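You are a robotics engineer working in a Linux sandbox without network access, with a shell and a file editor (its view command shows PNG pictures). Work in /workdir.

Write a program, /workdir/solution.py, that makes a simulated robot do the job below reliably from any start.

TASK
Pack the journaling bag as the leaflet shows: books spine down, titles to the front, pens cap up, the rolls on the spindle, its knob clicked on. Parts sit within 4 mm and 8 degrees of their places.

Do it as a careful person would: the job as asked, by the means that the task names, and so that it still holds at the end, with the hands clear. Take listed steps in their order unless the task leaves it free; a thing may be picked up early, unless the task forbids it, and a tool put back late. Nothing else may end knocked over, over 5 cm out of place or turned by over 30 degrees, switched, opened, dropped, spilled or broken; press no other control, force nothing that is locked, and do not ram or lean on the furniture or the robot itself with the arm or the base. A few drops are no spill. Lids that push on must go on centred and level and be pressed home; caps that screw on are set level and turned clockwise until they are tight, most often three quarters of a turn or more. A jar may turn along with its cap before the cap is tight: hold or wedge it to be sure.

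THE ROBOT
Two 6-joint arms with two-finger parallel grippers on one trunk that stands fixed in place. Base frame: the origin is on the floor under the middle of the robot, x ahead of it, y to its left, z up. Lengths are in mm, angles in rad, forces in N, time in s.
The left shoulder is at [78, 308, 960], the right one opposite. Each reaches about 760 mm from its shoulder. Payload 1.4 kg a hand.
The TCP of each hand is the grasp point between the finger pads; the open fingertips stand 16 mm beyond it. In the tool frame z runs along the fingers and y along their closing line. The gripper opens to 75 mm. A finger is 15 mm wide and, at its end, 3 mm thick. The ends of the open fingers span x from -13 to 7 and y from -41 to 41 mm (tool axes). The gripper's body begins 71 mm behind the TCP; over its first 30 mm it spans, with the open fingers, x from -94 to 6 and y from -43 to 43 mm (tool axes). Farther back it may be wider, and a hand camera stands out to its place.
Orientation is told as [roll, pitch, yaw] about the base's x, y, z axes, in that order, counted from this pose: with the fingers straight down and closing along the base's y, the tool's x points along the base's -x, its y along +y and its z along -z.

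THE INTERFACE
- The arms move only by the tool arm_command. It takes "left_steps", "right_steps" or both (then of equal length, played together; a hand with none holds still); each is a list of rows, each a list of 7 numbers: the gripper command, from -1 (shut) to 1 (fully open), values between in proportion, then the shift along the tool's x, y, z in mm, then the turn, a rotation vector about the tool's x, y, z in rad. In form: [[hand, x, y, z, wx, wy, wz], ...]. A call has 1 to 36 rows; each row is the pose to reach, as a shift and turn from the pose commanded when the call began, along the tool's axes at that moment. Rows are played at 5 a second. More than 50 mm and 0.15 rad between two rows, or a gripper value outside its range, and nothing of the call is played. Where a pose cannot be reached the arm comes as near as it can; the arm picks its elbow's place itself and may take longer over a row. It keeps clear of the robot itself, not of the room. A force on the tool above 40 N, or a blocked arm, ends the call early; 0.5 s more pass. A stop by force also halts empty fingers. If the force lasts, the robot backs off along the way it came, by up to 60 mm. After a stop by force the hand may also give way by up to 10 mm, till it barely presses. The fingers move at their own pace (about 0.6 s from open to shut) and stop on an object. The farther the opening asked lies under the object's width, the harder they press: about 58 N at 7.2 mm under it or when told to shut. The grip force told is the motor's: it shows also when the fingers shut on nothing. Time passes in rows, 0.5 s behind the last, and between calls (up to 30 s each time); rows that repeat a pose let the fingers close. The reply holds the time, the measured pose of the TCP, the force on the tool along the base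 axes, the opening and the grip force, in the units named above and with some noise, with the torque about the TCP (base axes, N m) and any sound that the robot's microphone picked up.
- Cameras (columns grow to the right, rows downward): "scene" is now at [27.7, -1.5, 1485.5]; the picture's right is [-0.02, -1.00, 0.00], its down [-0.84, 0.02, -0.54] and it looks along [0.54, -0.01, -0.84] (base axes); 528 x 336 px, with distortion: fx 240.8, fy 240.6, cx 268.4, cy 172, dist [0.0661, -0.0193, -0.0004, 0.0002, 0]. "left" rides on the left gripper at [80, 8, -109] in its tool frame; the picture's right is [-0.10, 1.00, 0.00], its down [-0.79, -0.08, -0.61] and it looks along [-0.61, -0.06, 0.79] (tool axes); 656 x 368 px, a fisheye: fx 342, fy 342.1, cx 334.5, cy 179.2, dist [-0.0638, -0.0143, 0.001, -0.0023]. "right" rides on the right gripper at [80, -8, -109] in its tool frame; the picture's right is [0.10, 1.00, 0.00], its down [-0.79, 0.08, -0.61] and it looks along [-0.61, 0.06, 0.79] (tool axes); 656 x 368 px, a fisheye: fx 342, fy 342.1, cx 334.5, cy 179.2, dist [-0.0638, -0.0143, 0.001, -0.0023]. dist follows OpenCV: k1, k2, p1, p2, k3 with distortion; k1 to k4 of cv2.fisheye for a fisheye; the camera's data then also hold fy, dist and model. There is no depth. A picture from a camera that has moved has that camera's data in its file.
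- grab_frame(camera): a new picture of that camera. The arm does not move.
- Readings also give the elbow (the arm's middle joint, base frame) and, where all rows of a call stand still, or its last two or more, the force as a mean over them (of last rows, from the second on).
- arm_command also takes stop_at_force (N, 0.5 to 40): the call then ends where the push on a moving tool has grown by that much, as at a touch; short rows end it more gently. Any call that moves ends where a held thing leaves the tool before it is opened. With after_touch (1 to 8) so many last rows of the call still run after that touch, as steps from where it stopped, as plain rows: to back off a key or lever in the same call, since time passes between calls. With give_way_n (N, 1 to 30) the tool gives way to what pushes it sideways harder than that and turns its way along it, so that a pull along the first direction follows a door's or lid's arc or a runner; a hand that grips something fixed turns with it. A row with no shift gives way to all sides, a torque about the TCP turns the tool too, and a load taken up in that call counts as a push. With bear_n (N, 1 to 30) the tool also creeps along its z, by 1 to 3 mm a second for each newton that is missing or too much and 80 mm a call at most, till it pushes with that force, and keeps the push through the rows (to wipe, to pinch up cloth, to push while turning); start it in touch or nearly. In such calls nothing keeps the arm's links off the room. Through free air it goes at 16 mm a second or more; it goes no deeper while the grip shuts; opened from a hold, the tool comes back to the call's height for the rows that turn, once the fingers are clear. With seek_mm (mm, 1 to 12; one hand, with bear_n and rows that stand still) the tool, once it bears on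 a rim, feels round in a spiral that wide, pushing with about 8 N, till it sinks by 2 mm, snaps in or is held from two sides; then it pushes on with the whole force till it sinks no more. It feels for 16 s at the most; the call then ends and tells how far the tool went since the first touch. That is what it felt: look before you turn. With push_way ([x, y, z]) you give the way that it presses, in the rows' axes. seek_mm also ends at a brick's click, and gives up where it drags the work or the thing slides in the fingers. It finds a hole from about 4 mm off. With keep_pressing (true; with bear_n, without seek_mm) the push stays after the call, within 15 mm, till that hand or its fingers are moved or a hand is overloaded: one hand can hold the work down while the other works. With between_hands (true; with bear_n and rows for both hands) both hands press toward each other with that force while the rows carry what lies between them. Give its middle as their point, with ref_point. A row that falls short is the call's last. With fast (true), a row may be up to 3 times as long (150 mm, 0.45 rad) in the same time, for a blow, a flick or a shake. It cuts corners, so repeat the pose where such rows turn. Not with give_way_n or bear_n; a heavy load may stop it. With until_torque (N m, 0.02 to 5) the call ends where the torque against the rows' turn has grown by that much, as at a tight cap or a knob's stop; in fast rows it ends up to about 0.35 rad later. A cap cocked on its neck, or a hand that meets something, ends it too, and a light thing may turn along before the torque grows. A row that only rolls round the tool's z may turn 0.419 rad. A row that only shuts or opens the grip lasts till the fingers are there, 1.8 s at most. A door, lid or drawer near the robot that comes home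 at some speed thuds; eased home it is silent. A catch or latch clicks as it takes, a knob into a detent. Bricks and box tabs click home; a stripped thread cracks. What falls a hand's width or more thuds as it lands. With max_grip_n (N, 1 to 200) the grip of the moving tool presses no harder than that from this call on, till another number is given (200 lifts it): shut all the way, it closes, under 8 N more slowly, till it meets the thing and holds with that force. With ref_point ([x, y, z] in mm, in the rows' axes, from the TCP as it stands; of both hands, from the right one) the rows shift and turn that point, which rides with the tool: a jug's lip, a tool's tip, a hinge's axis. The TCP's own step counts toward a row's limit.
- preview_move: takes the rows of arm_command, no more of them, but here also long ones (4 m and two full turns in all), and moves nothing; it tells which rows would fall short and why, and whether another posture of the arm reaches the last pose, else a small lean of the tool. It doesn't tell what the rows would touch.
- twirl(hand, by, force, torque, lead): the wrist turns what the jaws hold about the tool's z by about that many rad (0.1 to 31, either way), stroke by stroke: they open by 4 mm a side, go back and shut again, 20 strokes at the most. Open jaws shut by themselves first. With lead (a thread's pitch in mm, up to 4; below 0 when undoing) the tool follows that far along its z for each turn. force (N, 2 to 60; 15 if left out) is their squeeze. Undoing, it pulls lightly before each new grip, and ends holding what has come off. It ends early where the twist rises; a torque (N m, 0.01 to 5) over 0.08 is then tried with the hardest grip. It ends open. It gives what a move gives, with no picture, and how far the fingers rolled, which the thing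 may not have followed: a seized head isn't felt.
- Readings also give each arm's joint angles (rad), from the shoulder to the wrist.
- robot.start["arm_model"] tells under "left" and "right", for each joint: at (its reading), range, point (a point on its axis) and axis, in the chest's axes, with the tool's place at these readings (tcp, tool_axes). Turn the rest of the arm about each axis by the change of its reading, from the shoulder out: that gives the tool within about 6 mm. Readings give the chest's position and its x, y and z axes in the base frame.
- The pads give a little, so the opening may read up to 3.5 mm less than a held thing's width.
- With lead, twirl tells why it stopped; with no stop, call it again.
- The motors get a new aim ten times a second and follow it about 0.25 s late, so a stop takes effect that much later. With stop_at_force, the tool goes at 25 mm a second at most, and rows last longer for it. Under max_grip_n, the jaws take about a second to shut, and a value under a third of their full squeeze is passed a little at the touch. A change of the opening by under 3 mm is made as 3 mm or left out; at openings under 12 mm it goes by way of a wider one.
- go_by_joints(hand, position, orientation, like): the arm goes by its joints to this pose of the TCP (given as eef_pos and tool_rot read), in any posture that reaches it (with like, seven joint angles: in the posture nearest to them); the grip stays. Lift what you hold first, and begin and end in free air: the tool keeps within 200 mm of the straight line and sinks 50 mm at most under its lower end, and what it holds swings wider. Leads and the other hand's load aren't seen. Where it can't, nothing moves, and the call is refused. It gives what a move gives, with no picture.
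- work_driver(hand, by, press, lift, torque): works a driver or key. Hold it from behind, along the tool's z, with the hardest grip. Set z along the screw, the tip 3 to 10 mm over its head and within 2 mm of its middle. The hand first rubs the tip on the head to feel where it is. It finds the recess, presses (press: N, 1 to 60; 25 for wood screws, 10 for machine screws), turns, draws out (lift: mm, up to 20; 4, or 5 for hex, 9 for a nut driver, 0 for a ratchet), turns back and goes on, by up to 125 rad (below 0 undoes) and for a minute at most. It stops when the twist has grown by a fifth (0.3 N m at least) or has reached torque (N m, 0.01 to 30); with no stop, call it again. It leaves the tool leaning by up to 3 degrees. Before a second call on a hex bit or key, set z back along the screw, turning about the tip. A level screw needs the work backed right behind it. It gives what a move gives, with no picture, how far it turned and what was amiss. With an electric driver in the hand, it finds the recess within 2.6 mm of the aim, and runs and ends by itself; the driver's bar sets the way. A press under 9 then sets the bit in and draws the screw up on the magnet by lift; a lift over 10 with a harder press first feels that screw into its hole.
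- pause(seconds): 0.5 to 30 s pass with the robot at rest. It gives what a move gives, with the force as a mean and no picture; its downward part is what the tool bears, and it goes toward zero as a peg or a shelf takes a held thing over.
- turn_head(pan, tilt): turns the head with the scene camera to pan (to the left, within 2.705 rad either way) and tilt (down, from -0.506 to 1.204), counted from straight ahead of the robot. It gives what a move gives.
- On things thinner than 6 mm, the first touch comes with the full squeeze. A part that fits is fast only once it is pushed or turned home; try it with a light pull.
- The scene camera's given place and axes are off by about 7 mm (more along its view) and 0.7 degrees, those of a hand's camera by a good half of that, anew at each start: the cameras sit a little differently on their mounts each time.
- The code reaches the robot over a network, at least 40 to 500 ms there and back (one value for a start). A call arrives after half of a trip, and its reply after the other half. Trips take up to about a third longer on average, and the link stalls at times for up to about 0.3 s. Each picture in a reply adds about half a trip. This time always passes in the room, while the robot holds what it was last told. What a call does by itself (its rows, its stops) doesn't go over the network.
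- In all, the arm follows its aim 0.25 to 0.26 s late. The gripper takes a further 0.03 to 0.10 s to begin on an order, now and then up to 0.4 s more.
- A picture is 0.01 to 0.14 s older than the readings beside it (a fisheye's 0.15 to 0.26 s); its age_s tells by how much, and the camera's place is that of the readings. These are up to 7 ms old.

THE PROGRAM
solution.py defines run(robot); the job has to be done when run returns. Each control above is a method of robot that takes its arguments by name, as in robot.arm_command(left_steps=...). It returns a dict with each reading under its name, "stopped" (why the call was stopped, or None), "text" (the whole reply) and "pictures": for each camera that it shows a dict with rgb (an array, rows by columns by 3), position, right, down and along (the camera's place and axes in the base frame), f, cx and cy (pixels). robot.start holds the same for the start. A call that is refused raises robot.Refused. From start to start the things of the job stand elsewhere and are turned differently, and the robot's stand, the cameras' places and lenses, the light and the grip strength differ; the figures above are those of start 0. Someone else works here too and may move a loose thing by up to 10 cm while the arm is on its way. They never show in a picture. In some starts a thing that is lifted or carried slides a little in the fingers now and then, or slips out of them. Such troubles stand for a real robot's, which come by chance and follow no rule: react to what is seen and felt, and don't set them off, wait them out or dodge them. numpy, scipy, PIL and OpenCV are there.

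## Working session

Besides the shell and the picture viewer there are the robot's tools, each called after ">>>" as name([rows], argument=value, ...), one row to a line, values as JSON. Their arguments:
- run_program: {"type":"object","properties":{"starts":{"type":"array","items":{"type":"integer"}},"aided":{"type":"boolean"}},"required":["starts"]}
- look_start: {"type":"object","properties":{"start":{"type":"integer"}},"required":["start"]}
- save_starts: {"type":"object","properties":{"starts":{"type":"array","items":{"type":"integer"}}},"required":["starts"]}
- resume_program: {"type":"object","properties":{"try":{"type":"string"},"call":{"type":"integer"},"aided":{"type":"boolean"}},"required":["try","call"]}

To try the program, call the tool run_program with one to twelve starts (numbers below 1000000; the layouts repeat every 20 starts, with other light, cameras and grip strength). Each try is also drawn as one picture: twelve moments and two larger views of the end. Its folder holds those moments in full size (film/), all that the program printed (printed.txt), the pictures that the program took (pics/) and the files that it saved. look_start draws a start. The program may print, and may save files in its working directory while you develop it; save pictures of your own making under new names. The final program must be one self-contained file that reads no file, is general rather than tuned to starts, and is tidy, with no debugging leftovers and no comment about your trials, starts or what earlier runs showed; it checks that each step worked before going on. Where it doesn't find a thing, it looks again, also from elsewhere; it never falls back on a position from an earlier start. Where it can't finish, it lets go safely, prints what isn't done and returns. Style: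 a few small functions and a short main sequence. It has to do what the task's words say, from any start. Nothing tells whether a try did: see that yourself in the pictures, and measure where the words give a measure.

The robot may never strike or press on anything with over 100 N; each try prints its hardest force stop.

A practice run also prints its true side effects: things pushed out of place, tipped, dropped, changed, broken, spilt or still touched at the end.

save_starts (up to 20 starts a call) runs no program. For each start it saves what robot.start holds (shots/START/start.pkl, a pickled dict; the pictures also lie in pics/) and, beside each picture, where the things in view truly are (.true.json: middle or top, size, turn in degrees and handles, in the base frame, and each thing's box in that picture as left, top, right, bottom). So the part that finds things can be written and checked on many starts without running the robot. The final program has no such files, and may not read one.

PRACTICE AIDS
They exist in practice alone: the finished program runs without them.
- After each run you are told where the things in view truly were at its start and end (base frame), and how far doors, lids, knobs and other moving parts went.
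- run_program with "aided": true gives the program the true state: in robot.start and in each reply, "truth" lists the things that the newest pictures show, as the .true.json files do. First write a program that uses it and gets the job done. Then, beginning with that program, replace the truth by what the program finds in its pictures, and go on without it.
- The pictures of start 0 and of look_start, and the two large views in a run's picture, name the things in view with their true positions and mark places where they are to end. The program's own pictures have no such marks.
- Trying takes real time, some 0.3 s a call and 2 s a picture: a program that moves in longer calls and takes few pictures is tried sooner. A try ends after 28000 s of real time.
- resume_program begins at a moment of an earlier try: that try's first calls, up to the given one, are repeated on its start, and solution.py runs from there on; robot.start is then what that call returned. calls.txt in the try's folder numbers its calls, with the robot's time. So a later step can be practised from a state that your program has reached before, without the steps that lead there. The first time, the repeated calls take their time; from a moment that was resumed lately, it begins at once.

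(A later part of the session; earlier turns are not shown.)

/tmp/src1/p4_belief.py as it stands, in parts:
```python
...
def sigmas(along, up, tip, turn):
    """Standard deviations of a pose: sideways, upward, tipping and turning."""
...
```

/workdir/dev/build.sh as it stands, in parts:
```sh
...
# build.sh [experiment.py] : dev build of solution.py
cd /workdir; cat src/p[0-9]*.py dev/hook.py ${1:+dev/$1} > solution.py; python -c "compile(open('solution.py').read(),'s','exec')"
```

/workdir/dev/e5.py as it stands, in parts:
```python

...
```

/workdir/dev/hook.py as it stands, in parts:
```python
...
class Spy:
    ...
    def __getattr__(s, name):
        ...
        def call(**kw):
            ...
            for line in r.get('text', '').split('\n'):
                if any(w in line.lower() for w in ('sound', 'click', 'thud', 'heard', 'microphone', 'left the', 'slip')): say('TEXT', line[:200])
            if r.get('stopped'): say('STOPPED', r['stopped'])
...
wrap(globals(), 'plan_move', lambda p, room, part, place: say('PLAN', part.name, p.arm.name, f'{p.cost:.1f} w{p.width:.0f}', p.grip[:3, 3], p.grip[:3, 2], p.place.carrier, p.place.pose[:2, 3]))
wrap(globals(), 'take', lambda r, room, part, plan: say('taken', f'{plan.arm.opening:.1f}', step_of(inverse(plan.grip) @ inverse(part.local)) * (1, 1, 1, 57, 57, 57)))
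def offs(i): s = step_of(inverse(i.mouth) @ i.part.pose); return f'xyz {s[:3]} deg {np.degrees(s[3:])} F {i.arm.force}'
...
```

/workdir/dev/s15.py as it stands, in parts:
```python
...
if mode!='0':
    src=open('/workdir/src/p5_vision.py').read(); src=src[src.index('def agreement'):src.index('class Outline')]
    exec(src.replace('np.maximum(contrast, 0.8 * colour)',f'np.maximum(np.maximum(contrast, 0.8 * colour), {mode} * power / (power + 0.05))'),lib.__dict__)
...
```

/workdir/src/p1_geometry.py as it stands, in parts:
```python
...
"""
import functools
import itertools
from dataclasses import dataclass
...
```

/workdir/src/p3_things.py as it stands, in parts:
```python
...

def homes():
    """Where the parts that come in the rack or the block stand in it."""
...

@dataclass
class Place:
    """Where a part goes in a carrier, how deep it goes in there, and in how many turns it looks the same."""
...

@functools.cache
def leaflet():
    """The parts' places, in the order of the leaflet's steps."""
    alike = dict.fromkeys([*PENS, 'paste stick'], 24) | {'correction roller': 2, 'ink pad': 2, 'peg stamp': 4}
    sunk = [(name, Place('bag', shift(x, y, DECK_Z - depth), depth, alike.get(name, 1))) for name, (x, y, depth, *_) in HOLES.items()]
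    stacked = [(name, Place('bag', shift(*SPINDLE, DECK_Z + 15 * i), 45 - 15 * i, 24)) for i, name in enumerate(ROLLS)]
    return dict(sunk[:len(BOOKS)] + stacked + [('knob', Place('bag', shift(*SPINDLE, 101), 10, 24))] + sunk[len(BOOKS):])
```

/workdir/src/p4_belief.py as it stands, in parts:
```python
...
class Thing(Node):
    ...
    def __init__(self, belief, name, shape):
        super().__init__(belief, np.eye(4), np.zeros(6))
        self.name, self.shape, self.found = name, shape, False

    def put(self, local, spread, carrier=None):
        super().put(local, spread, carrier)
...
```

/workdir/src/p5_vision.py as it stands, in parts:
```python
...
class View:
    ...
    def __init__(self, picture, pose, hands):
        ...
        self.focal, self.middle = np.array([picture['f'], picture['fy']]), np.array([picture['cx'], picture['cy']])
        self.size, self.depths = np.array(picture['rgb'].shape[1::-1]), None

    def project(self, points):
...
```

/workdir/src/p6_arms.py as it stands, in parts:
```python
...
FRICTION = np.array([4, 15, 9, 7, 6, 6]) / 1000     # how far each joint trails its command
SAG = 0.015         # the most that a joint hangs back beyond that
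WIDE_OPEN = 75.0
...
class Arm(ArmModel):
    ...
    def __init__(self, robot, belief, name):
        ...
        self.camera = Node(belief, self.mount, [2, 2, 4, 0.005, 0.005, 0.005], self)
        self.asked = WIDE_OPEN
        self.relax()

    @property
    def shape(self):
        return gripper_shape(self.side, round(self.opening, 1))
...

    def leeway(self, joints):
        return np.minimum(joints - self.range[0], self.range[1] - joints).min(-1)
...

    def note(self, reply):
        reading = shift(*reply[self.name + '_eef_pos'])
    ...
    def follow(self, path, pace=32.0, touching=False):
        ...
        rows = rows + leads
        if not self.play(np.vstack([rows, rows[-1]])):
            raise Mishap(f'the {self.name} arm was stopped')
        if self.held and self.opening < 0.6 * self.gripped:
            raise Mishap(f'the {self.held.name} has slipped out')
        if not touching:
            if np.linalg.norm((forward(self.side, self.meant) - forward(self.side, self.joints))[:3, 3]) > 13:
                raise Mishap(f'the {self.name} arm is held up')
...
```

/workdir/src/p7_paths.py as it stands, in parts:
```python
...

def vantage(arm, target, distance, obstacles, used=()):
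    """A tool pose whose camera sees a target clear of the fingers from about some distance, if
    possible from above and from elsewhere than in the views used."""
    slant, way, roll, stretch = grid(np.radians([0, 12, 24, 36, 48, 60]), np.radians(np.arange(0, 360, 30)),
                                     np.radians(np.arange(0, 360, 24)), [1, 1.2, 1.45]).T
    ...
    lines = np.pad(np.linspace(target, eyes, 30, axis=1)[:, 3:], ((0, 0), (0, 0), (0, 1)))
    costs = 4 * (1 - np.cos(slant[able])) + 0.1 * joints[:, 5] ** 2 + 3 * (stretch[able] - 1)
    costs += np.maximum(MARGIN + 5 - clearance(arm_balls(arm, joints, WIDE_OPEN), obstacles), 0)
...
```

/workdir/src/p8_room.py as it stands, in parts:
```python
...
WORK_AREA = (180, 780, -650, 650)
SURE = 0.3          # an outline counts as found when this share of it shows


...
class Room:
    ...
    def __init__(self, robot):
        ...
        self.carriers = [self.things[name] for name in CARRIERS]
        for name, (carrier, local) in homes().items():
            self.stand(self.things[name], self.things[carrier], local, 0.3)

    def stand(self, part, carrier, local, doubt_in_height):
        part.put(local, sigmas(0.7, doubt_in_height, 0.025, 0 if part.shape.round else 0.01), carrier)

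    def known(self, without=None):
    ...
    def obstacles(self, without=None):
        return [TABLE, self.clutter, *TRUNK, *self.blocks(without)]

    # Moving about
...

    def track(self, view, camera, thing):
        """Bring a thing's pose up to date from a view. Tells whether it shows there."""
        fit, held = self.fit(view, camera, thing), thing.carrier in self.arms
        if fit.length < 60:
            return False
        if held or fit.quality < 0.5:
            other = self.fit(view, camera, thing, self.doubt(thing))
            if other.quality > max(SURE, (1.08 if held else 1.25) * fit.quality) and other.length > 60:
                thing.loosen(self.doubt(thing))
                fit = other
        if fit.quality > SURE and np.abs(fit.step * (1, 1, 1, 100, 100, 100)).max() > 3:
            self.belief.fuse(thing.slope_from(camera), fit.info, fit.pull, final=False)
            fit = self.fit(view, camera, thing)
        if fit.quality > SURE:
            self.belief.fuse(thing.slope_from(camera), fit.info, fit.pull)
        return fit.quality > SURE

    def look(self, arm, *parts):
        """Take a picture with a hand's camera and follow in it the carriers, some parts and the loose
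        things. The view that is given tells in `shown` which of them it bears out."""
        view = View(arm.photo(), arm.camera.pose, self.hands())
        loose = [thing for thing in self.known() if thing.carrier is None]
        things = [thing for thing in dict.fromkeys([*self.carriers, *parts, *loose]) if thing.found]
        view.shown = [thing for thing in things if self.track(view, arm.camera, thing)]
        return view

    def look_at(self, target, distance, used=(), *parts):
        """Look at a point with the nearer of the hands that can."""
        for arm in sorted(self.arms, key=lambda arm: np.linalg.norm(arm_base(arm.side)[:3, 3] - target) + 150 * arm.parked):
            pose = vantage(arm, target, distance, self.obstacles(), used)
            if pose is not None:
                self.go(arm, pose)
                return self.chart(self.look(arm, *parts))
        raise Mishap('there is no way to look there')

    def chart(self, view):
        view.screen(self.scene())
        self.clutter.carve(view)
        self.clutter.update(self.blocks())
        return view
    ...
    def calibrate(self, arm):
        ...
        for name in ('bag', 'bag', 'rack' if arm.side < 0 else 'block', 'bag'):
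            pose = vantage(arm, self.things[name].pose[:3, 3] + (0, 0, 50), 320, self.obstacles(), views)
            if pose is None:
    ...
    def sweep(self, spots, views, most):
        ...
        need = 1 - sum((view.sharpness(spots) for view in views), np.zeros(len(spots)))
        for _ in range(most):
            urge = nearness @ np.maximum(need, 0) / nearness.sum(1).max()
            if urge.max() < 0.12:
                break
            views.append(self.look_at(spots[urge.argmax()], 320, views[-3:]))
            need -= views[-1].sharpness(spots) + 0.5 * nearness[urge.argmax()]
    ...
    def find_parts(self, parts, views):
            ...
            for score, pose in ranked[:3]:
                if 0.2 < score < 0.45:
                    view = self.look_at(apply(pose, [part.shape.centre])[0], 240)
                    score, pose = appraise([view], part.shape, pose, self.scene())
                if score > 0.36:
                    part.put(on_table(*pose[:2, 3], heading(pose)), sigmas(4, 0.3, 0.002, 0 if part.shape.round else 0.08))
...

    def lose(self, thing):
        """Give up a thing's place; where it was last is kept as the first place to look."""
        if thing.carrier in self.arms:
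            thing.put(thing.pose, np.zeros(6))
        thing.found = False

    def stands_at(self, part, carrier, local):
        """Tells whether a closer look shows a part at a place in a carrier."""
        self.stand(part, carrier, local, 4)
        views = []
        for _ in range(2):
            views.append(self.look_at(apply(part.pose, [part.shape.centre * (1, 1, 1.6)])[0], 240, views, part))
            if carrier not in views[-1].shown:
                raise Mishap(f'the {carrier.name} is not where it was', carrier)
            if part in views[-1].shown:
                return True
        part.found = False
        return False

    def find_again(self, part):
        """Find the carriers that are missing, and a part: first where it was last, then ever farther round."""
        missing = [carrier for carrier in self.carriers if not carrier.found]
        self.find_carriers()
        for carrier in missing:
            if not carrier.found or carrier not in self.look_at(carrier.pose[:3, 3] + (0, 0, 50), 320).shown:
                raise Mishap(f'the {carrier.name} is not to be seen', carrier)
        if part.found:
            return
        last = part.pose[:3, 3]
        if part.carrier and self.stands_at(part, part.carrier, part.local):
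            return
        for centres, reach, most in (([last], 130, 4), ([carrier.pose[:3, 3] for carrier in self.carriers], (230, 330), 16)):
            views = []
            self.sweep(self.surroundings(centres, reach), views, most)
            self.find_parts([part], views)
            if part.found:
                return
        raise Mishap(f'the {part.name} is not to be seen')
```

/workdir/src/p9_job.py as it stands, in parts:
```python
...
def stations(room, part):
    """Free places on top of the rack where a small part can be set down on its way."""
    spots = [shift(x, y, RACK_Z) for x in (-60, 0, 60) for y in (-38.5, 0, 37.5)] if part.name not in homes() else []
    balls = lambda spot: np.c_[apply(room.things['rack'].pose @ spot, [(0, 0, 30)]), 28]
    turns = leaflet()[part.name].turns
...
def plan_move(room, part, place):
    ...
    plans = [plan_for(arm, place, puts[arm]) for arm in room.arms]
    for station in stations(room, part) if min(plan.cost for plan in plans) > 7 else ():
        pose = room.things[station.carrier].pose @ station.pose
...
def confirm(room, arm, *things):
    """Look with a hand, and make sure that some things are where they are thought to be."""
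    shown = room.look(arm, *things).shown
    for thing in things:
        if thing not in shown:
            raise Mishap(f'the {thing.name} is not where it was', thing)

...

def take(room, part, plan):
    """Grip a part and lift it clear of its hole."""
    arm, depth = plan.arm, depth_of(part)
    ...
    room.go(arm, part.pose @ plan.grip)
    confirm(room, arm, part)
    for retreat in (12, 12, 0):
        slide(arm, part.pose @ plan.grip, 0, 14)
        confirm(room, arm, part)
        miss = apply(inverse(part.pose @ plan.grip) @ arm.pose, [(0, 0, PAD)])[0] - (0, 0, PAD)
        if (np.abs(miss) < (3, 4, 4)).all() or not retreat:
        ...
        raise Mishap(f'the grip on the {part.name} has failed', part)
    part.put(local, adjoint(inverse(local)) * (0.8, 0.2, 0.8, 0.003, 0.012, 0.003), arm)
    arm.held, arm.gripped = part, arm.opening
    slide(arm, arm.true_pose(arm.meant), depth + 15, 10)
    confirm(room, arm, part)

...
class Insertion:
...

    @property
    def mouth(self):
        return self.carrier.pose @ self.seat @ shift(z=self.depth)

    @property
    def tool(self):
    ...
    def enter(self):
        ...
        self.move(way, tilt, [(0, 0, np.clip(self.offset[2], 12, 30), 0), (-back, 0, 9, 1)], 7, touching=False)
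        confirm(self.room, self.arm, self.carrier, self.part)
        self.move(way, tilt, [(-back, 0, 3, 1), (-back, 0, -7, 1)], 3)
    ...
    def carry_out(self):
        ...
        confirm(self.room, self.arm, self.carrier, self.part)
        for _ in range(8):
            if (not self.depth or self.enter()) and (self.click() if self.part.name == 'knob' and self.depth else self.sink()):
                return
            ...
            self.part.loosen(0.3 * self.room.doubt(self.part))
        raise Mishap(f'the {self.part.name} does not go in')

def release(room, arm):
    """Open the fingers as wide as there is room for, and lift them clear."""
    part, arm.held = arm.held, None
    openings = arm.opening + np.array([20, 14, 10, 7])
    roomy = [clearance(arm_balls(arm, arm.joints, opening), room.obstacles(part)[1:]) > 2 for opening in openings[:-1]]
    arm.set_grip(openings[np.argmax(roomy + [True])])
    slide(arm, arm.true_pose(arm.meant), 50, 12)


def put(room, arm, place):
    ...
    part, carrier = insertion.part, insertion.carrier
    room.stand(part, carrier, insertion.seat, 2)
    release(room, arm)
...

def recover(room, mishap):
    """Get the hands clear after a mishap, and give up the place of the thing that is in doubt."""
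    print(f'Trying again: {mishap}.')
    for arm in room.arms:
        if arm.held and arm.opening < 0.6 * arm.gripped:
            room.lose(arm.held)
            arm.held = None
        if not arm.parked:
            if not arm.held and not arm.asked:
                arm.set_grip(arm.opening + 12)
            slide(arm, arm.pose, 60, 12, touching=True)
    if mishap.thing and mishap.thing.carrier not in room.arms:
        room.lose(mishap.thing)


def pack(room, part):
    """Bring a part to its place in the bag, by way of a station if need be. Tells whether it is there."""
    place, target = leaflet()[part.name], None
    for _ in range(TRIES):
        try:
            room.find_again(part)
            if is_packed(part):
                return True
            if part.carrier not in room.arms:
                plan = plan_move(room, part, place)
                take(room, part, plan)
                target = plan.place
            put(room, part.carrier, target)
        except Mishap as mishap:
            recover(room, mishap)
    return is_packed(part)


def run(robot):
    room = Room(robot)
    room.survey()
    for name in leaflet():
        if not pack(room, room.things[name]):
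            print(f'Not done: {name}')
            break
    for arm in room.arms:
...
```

```bash
cd /workdir; cp -r src /tmp/src_016b; python - <<'E'
import re
def sub(f,a,b,n=1):
    s=open(f).read(); assert s.count(a)>=1,(f,a); assert n!=1 or s.count(a)==1,(f,a,s.count(a)); open(f,'w').write(s.replace(a,b))
# ---- p3: homes as Places
f='src/p3_things.py'
s=open(f).read()
i=s.index('def homes():'); j=s.index('@dataclass\nclass Place'); k=s.index('@functools.cache\ndef leaflet')
s=s[:i]+s[j:]+'''

@functools.cache
def homes():
    """Where the parts that come in the rack or the block stand in it."""
    spots = {name: ('rack', 0, book[5], RACK_Z, 22) for name, book in BOOKS.items()}
    spots |= {name: ('block', *at, BLOCK_Z, 30) for name, (_, at) in PENS.items()}
    spots |= {'ruler': ('block', -52, 23, BLOCK_Z, 30), 'paste stick': ('block', 0, -23, BLOCK_Z, 18),
              'eraser': ('block', -52, -69, BLOCK_Z, 18)}
    return {name: Place(carrier, shift(x, y, top - depth), depth, leaflet()[name].turns)
            for name, (carrier, x, y, top, depth) in spots.items()}
'''
open(f,'w').write(s)
# ---- p4
f='src/p4_belief.py'
sub(f,"self.name, self.shape, self.found = name, shape, False\n","self.name, self.shape, self.found = name, shape, False\n        self.rest = None        # its carrier and its pose there when it was picked up\n")
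# ---- p6
f='src/p6_arms.py'
sub(f,"SAG = 0.015         # the most that a joint hangs back beyond that","SAG = np.array([10, 20, 15, 30, 30, 15]) / 1000      # the most that it hangs back beyond that")
sub(f,"""        self.asked = WIDE_OPEN
        self.relax()
""","""        self.asked = WIDE_OPEN
        self.relax()
        robot.go_by_joints(hand=name, position=robot.start[name + '_eef_pos'], orientation=robot.start[name + '_tool_rot'],
                           like=robot.start[name + '_joint angles'])       # makes the command known
""")
sub(f,"""    def leeway(self, joints):""","""    @property
    def has_dropped(self):
        return self.held is not None and (self.opening < 0.6 * self.gripped or 'left the tool' in (self.reply['stopped'] or ''))

    def leeway(self, joints):""")
sub(f,"""    def note(self, reply):""","""    def unload(self):
        self.held, self.trail, self.sag = None, self.aim - self.joints, np.zeros(6)

    def note(self, reply):""")
sub(f,"""        if not self.play(np.vstack([rows, rows[-1]])):
            raise Mishap(f'the {self.name} arm was stopped')
        if self.held and self.opening < 0.6 * self.gripped:
            raise Mishap(f'the {self.held.name} has slipped out')
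""","""        played = self.play(np.vstack([rows, rows[-1]]))
        if self.has_dropped:
            raise Mishap(f'the {self.held.name} has slipped out')
        if not played:
            raise Mishap(f'the {self.name} arm was stopped')
""")
sub(f,"[:3, 3]) > 13:","[:3, 3]) > (32 if self.held else 22):")
# ---- p7
f='src/p7_paths.py'
sub(f,"""def vantage(arm, target, distance, obstacles, used=()):
    \"\"\"A tool pose whose camera sees a target clear of the fingers from about some distance, if
    possible from above and from elsewhere than in the views used.\"\"\"
""","""def vantage(arm, target, close, obstacles, used=()):
    \"\"\"A tool pose whose camera sees a target clear of the fingers, from above or, for a close
    look, at a slant; if possible from elsewhere than in the views used.\"\"\"
    distance, best_slant = (230, 0.5) if close else (320, 0.0)
""")
sub(f,"costs = 4 * (1 - np.cos(slant[able])) +","costs = 4 * (1 - np.cos(slant[able] - best_slant)) +")
# ---- p8
f='src/p8_room.py'
sub(f,"SURE = 0.3          # an outline counts as found when this share of it shows",
"SURE = 0.3          # an outline counts as found when this share of it shows\nSURE_OF_BAG = 0.42")
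sub(f,"""        for name, (carrier, local) in homes().items():
            self.stand(self.things[name], self.things[carrier], local, 0.3)

    def stand(self, part, carrier, local, doubt_in_height):
        part.put(local, sigmas(0.7, doubt_in_height, 0.025, 0 if part.shape.round else 0.01), carrier)
""","""        for name, home in homes().items():
            self.stand(self.things[name], self.things[home.carrier], home.pose)

    def stand(self, part, carrier, local):
        \"\"\"Take a part to stand on the bottom of its hole, where it can lean but little.\"\"\"
        tips = np.minimum(0.025, 0.3 / part.shape.high[1::-1])
        part.put(local, [0.7, 0.7, 0.3, *tips, 0 if part.shape.round else 0.01], carrier)
""")
sub(f,"""        return [TABLE, self.clutter, *TRUNK, *self.blocks(without)]
""","""        \"\"\"All there is to keep clear of; a thing that is lost gets a wide berth.\"\"\"
        known, berth = self.known(), (100, 100, 0)
        lost = [Block(thing.pose, thing.shape.low - berth, thing.shape.high + berth) for thing in self.things.values() if thing not in known]
        return [TABLE, self.clutter, *TRUNK, *self.blocks(without), *lost]
""")
s=open(f).read()
i=s.index("    def track(self"); j=s.index("    def chart(self")
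s=s[:i]+'''    def track(self, view, camera, thing):
        """Bring a thing's pose up to date from a view, and note there whether it is shown or missed."""
        fit, held = self.fit(view, camera, thing), thing.carrier in self.arms
        sure = SURE_OF_BAG if thing.name == 'bag' else SURE
        if fit.length < 60:
            return
        if held or fit.quality < sure + 0.15:
            other = self.fit(view, camera, thing, self.doubt(thing))
            if other.quality > max(sure + 0.05, (1.15 if held else 1.3) * fit.quality) and other.length > 2 * thing.shape.radius + 60:
                thing.loosen(self.doubt(thing))
                fit = other
        if fit.quality > sure and np.abs(fit.step * (1, 1, 1, 100, 100, 100)).max() > 3:
            self.belief.fuse(thing.slope_from(camera), fit.info, fit.pull, final=False)
            fit = self.fit(view, camera, thing)
        if fit.quality > sure:
            self.belief.fuse(thing.slope_from(camera), fit.info, fit.pull)
            view.shown.append(thing)
        elif fit.length > 3 * thing.shape.radius:
            view.missed.append(thing)

    def look(self, arm, *parts):
        """Take a picture with a hand's camera and follow in it the carriers, some parts and the loose things."""
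        view = View(arm.photo(), arm.camera.pose, self.hands())
        known = self.known()
        for thing in dict.fromkeys([*self.carriers, *parts, *[thing for thing in known if thing.carrier is None]]):
            if thing in known:
                self.track(view, arm.camera, thing)
        return view

    def look_at(self, target, used=(), *parts, close=False):
        """Look at a point with the nearer of the hands that can, or with the empty one."""
        for arm in sorted(self.arms, key=lambda arm: np.linalg.norm(arm_base(arm.side)[:3, 3] - target) + 150 * arm.parked + 500 * bool(arm.held)):
            pose = vantage(arm, target, close, self.obstacles(), used)
            if pose is not None:
                self.go(arm, pose)
                return self.chart(self.look(arm, *parts))
        raise Mishap('there is no way to look there')

'''+s[j:]
s=s.replace("+ (0, 0, 50), 320, self.obstacles(), views)","+ (0, 0, 50), False, self.obstacles(), views)")
s=s.replace("views.append(self.look_at(spots[urge.argmax()], 320, views[-3:]))","views.append(self.look_at(spots[urge.argmax()], views[-3:]))")
s=s.replace("""        for _ in range(most):
            urge""","""        for _ in range(most if len(spots) else 0):
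            urge""")
s=s.replace("""                if 0.2 < score < 0.45:
                    view = self.look_at(apply(pose, [part.shape.centre])[0], 240)
                    score, pose = appraise([view], part.shape, pose, self.scene())
                if score > 0.36:""","""                closer = []
                while 0.24 < score < 0.45 and len(closer) < 2:
                    closer.append(self.look_at(apply(pose, [part.shape.centre])[0], closer, close=True))
                    seen, pose = appraise(closer[-1:], part.shape, pose, self.scene())
                    score = (score + seen) / 2
                if score > 0.35:""")
i=s.index("    def lose(self")
s=s[:i]+'''    def lose(self, thing):
        """Give up a thing's place; a part that has left the hand is first looked for where it stood."""
        if thing.carrier in self.arms:
            thing.carrier, thing.local = thing.rest
        thing.found = False

    def stands_at(self, part, carrier, local):
        """Tells whether a closer look shows a part at a place in a carrier."""
        before, views = (part.carrier, part.local), []
        for _ in range(3):
            self.stand(part, carrier, local)
            views.append(self.look_at(apply(part.pose, [part.shape.centre * (1, 1, 1.6)])[0], views, part, close=True))
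            if part in views[-1].shown and carrier not in views[-1].missed:
                return True
        (part.carrier, part.local), part.found = before, False
        if sum(carrier in view.missed for view in views) > sum(carrier in view.shown for view in views):
            raise Mishap(f'the {carrier.name} is not where it was', carrier)
        return False

    def find_again(self, part):
        """Find the carriers that are missing, and a part: first where it was last, then ever farther round."""
        missing = [carrier for carrier in self.carriers if not carrier.found]
        self.find_carriers()
        for carrier in missing:
            if not carrier.found or carrier not in self.look_at(carrier.pose[:3, 3] + (0, 0, 50)).shown:
                raise Mishap(f'the {carrier.name} is not to be seen', carrier)
        if part.found or part.carrier and self.stands_at(part, part.carrier, part.local):
            return
        place = leaflet()[part.name]
        for centres, reach, most in (([part.pose[:3, 3]], 130, 4), ([carrier.pose[:3, 3] for carrier in self.carriers], (230, 330), 16)):
            views = []
            self.sweep(self.surroundings(centres, reach), views, most)
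            self.find_parts([part], views)
            if part.found or part.rest and self.stands_at(part, self.things[place.carrier], place.pose):
                return
        raise Mishap(f'the {part.name} is not to be seen')
'''
open(f,'w').write(s)
sub('src/p5_vision.py',"self.size, self.depths = np.array(picture['rgb'].shape[1::-1]), None","self.size, self.depths = np.array(picture['rgb'].shape[1::-1]), None\n        self.shown, self.missed = [], []        # the things that it bears out, and those that it doesn't")
# ---- p9
f='src/p9_job.py'
sub(f,'''    """Free places on top of the rack where a small part can be set down on its way."""
    spots = [shift(x, y, RACK_Z) for x in (-60, 0, 60) for y in (-38.5, 0, 37.5)] if part.name not in homes() else []
''','''    """Where a part can be set down on its way: where it came from, or on a free place on top of the rack."""
    if part.name in homes():
        return [homes()[part.name]]
    spots = [shift(x, y, RACK_Z) for x in (-60, 0, 60) for y in (-38.5, 0, 37.5)]
''')
sub(f,"if min(plan.cost for plan in plans) > 7 else ():","if min(plan.cost for plan in plans) > 7 and part.name not in homes() else ():")
sub(f,'''    """Look with a hand, and make sure that some things are where they are thought to be."""
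    shown = room.look(arm, *things).shown
    for thing in things:
        if thing not in shown:
''','''    """Look with a hand at what it holds and at some things, which have to be where they are thought to be."""
    missed = room.look(arm, *things, *filter(None, [arm.held])).missed
    for thing in things:
        if thing in missed:
''')
sub(f,'''def take(room, part, plan):
    """Grip a part and lift it clear of its hole."""''','''def take(room, part, plan, just_found):
    """Grip a part and lift it clear of its hole."""''')
sub(f,'''    confirm(room, arm, part)
    for retreat in (12, 12, 0):
        slide(arm, part.pose @ plan.grip, 0, 14)
        confirm(room, arm, part)
''','''    if part not in room.look(arm, part).shown and not just_found:
        raise Mishap(f'the {part.name} is not where it was', part)
    for retreat in (12, 12, 0):
        slide(arm, part.pose @ plan.grip, 0, 14)
        room.look(arm, part)
''')
sub(f,"    part.put(local, adjoint","    part.rest = part.carrier, part.local\n    part.put(local, adjoint")
sub(f,"""depth + 15, 10)
    confirm(room, arm, part)""","""depth + 15, 10)
    confirm(room, arm)""")
sub(f,"confirm(self.room, self.arm, self.carrier, self.part)","confirm(self.room, self.arm, self.carrier)",3)
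sub(f,"raise Mishap(f'the {self.part.name} does not go in')","raise Mishap(f'the {self.part.name} does not go in', self.carrier)")
sub(f,"        for _ in range(8):\n            if (not self.depth","        for _ in range(6):\n            if (not self.depth")
sub(f,"    part, arm.held = arm.held, None\n    openings","    part, openings = arm.held, ")
sub(f,"    part, openings = arm.held,  = arm.opening","    part, openings = arm.held, arm.opening")
sub(f,"""    arm.set_grip(openings[np.argmax(roomy + [True])])
""","""    arm.set_grip(openings[np.argmax(roomy + [True])])
    arm.unload()
""")
sub(f,"room.stand(part, carrier, insertion.seat, 2)","room.stand(part, carrier, insertion.seat)")
s=open(f).read()
i=s.index("def recover(room")
s=s[:i]+'''def recover(room, mishap):
    """Get the hands clear after a mishap, and give up the place of the thing that is in doubt."""
    print(f'Trying again: {mishap}.')
    for arm in room.arms:
        if arm.has_dropped:
            room.lose(arm.held)
            arm.unload()
    if mishap.thing:
        room.lose(mishap.thing)
    for arm in room.arms:
        if not arm.parked:
            if not arm.held and not arm.asked:
                arm.set_grip(arm.opening + 12)
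            with contextlib.suppress(Mishap):
                slide(arm, arm.pose, 80, 12, touching=True)


def best_station(room, part):
    return min(stations(room, part), key=lambda station: Insertion(room, part.carrier, station).cost)


def pack(room, part):
    """Bring a part to its place in the bag, by way of a station if need be. Tells whether it is there."""
    targets = iter(())
    for _ in range(TRIES):
        try:
            just_found = not part.found
            room.find_again(part)
            if is_packed(part):
                return True
            if part.carrier not in room.arms:
                plan = plan_move(room, part, leaflet()[part.name])
                targets = iter([plan.place] * 2)
                take(room, part, plan, just_found)
            put(room, part.carrier, next(targets, None) or best_station(room, part))
        except Mishap as mishap:
            recover(room, mishap)
    return is_packed(part)


def run(robot):
    room = Room(robot)
    room.survey()
    for name in leaflet():
        if not pack(room, room.things[name]):
            print(f'Not done: {name}')
            break
    for arm in room.arms:
        room.park(arm)
'''
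open(f,'w').write(s)
sub('src/p1_geometry.py',"import functools\n","import contextlib\nimport functools\n")
# ---- hook
f='dev/hook.py'
sub(f,"lambda r, room, part, plan: say('taken'","lambda r, room, part, plan, *a: say('taken'")
sub(f,"'left the', 'slip')","'left the', 'slip', 'leant')")
open('dev/e5.py','w').write('''
TRIES = 6
def experiment(robot):
    room = Room(robot); room.survey()
    for name in leaflet():
        if not pack(room, room.things[name]): print('FAILED', name); return
    for arm in room.arms: room.park(arm)
''')
E
grep -n "homes()\|look_at(\|vantage(\|\.stand(" src/*.py dev/t14.py dev/t15.py dev/fake.py; cat dev/t15.py; sed -n 1,60p dev/fake.py
```

```text
src/p3_things.py:118:def homes():
src/p7_paths.py:160:def vantage(arm, target, close, obstacles, used=()):
src/p8_room.py:30:        for name, home in homes().items():
src/p8_room.py:31:            self.stand(self.things[name], self.things[home.carrier], home.pose)
src/p8_room.py:116:    def look_at(self, target, used=(), *parts, close=False):
src/p8_room.py:119:            pose = vantage(arm, target, close, self.obstacles(), used)
src/p8_room.py:166:            pose = vantage(arm, self.things[name].pose[:3, 3] + (0, 0, 50), False, self.obstacles(), views)
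src/p8_room.py:187:            views.append(self.look_at(spots[urge.argmax()], views[-3:]))
src/p8_room.py:219:                    closer.append(self.look_at(apply(pose, [part.shape.centre])[0], closer, close=True))
src/p8_room.py:237:            self.stand(part, carrier, local)
src/p8_room.py:238:            views.append(self.look_at(apply(part.pose, [part.shape.centre * (1, 1, 1.6)])[0], views, part, close=True))
src/p8_room.py:251:            if not carrier.found or carrier not in self.look_at(carrier.pose[:3, 3] + (0, 0, 50)).shown:
src/p9_job.py:38:    if part.name in homes():
src/p9_job.py:39:        return [homes()[part.name]]
src/p9_job.py:58:    for station in stations(room, part) if min(plan.cost for plan in plans) > 7 and part.name not in homes() else ():
src/p9_job.py:228:    room.stand(part, carrier, insertion.seat)
dev/t14.py:25:            room.stand(part,room.things[p.place.carrier],p.place.pose,1)
# offline: the whole job on a kinematic robot with perfect sight
from t14 import *
import types
room,f=setup(DIRS[int(sys.argv[1])]); t0=time.time()
def look(arm,*parts): return types.SimpleNamespace(shown=list(room.things.values()))
room.look=look
_take=lib.take
def take(room,part,plan): f.width=plan.width-2; _take(room,part,plan)
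lib.take=take
for name in leaflet():
    print(name,pack(room,room.things[name]),f.calls,f.rows,f'{time.time()-t0:.0f}',flush=True)
# a purely kinematic robot with perfect sight, for checking the logic
from lib import *
NAMES={'journaling bag':'bag','book rack':'rack','pen block':'block'}
class Fake:
    Refused=Exception
    def __init__(s,n):
        s.start=pickle.load(open(f'/workdir/shots/{n}/start.pkl','rb')); s.state=dict(s.start); s.cmd={}; s.calls=0; s.rows=0
        for a in ('left','right'):
            p=shift(*s.start[a+'_eef_pos']); p[:3,:3]=Rotation.from_euler('xyz',s.start[a+'_tool_rot']).as_matrix(); s.cmd[a]=p@DOWN
        s.state.update(stopped=None,text=''); s.width=0
    def arm_command(s,left_steps=None,right_steps=None,**k):
        a,rows=('left',left_steps) if left_steps else ('right',right_steps); rows=np.array(rows); s.calls+=1; s.rows+=len(rows)
        P=s.cmd[a]@pose_of(rows[:,1:]); Q=np.concatenate([s.cmd[a][None],P]); d=step_of(inverse(Q[:-1])@Q[1:])
        assert len(rows)<=36 and np.linalg.norm(d[:,:3],axis=1).max()<50 and np.linalg.norm(d[:,3:],axis=1).max()<.15, d
        side=1 if a=='right' else -1; q=s.__dict__.setdefault('q',{}).get(a,backward(side,s.cmd[a]))
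        for c in backward(side,P): q=np.clip(q,c-FRICTION,c+FRICTION)
        s.q[a]=q; M=forward(side,q)
        s.cmd[a]=P[-1]; s.state[a+'_eef_pos']=M[:3,3]; s.state[a+'_tool_rot']=Rotation.from_matrix((M@DOWN)[:3,:3]).as_euler('xyz')
        s.state[a+'_gripper_width']=max((rows[-1,0]+1)*37.5,s.width if rows[-1,0]==-1 else 0)
        return dict(s.state)
    def turn_head(s,**k): pass
```

```bash
cd /workdir/dev; export OMP_NUM_THREADS=1 OPENBLAS_NUM_THREADS=1; sed -i 's/p.place.pose,1)/p.place.pose)/' t14.py; sed -i 's/shown=list(room.things.values()))/shown=list(room.things.values()),missed=[])/; s/def take(room,part,plan): f.width=plan.width-2; _take(room,part,plan)/def take(room,part,plan,*a): f.width=plan.width-2; _take(room,part,plan,*a)/' t15.py; echo "    def go_by_joints(s,**k): pass" >> fake.py; cat t14.py; (timeout 500 python t15.py 0 | tail -22 > /tmp/o0 & timeout 500 python t15.py 3 | tail -22 > /tmp/o3; wait); paste /tmp/o0 /tmp/o3
```

```text
# offline: the whole job on a kinematic robot with perfect sight
from sv import *
from fake import Fake
import lib
TN={'correction roller':'correction roller','peg stamp':'peg stamp','small ink pad':'ink pad'}
def setup(d):
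    V,T,D=survey(d); n=int(d[-2:]); f=Fake(n%20); room=Room(f)
    mk=lambda s,p:View(p,s['camera'],[(gripper_shape(a,round(w,1)),q) for a,w,q in s['arms']])
    for c in room.carriers: c.put(V[-1][0]['poses'][c.name],np.zeros(6))
    L=pickle.load(open(d+'/loose.pkl','rb')); L['knob']=on_table(*KNOB[n],0)
    if n==35: L['black roll']=on_table(376,430,0)
    for t in truth(n%20):
        if t['name'] in TN: L[TN[t['name']]]=on_table(*t['centre'][:2],np.radians(t['yaw']))
    for k,p in L.items(): room.things[k].put(p,np.zeros(6))
    for e in V: room.chart(mk(*e))
    return room,f
if __name__=='__main__':
  for i in sys.argv[1:]:
    d=DIRS[int(i)]; room,f=setup(d); out=[]; t0=time.time()
    for name,place in leaflet().items():
        part=room.things[name]
        if not part.found: out.append(name+' ???'); continue
        for k in range(3):
            p=plan_move(room,part,place); out.append(f"{name[:4]}:{p.arm.name[0]}{p.cost:.0f}{'' if p.place is place else '>'}")
            room.stand(part,room.things[p.place.carrier],p.place.pose)
            if p.place is place: break
    print(d[-2:],' '.join(out),f'{time.time()-t0:.0f}s',flush=True)
ticket album True 13 140 1	ticket album True 13 135 1
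pocket diary True 25 239 2	pocket diary True 25 234 2
sketchbook True 37 339 3	sketchbook True 37 336 3
travel journal True 50 492 5	travel journal True 48 423 4
teal roll True 71 702 7	teal roll True 60 551 5
cream roll True 82 804 8	cream roll True 72 675 6
black roll True 103 1037 10	black roll True 83 788 7
Trying again: the knob does not go in.	Trying again: the knob does not go in.Traceback (most recent call last):
  File "/workdir/dev/t15.py", line 11, in <module>
    print(name,pack(room,room.things[name]),f.calls,f.rows,f'{time.time()-t0:.0f}',flush=True)
               ~~~~^^^^^^^^^^^^^^^^^^^^^^^^
  File "/workdir/dev/all.py", line 1691, in pack
    room.find_again(part)
    ~~~~~~~~~~~~~~~^^^^^^
  File "/workdir/dev/all.py", line 1405, in find_again
    self.find_carriers()
    ~~~~~~~~~~~~~~~~~~^^
  File "/workdir/dev/all.py", line 1298, in find_carriers
    picture = self.robot.grab_frame(camera='scene')['pictures']['scene']
              ^^^^^^^^^^^^^^^^^^^^^
AttributeError: 'Fake' object has no attribute 'grab_frame'
Traceback (most recent call last):
  File "/workdir/dev/t15.py", line 11, in <module>
    print(name,pack(room,room.things[name]),f.calls,f.rows,f'{time.time()-t0:.0f}',flush=True)
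               ~~~~^^^^^^^^^^^^^^^^^^^^^^^^
  File "/workdir/dev/all.py", line 1691, in pack
    room.find_again(part)
    ~~~~~~~~~~~~~~~^^^^^^
  File "/workdir/dev/all.py", line 1405, in find_again
    self.find_carriers()
    ~~~~~~~~~~~~~~~~~~^^
  File "/workdir/dev/all.py", line 1298, in find_carriers
    picture = self.robot.grab_frame(camera='scene')['pictures']['scene']
              ^^^^^^^^^^^^^^^^^^^^^
AttributeError: 'Fake' object has no attribute 'grab_frame'
```

```bash
cd /workdir/dev; sed -i "s/s.state.update(stopped=None,text='')/s.state.update(stopped=None,text='heard: click')/" fake.py; ./build.sh e5.py
```

```text
(no output)
```

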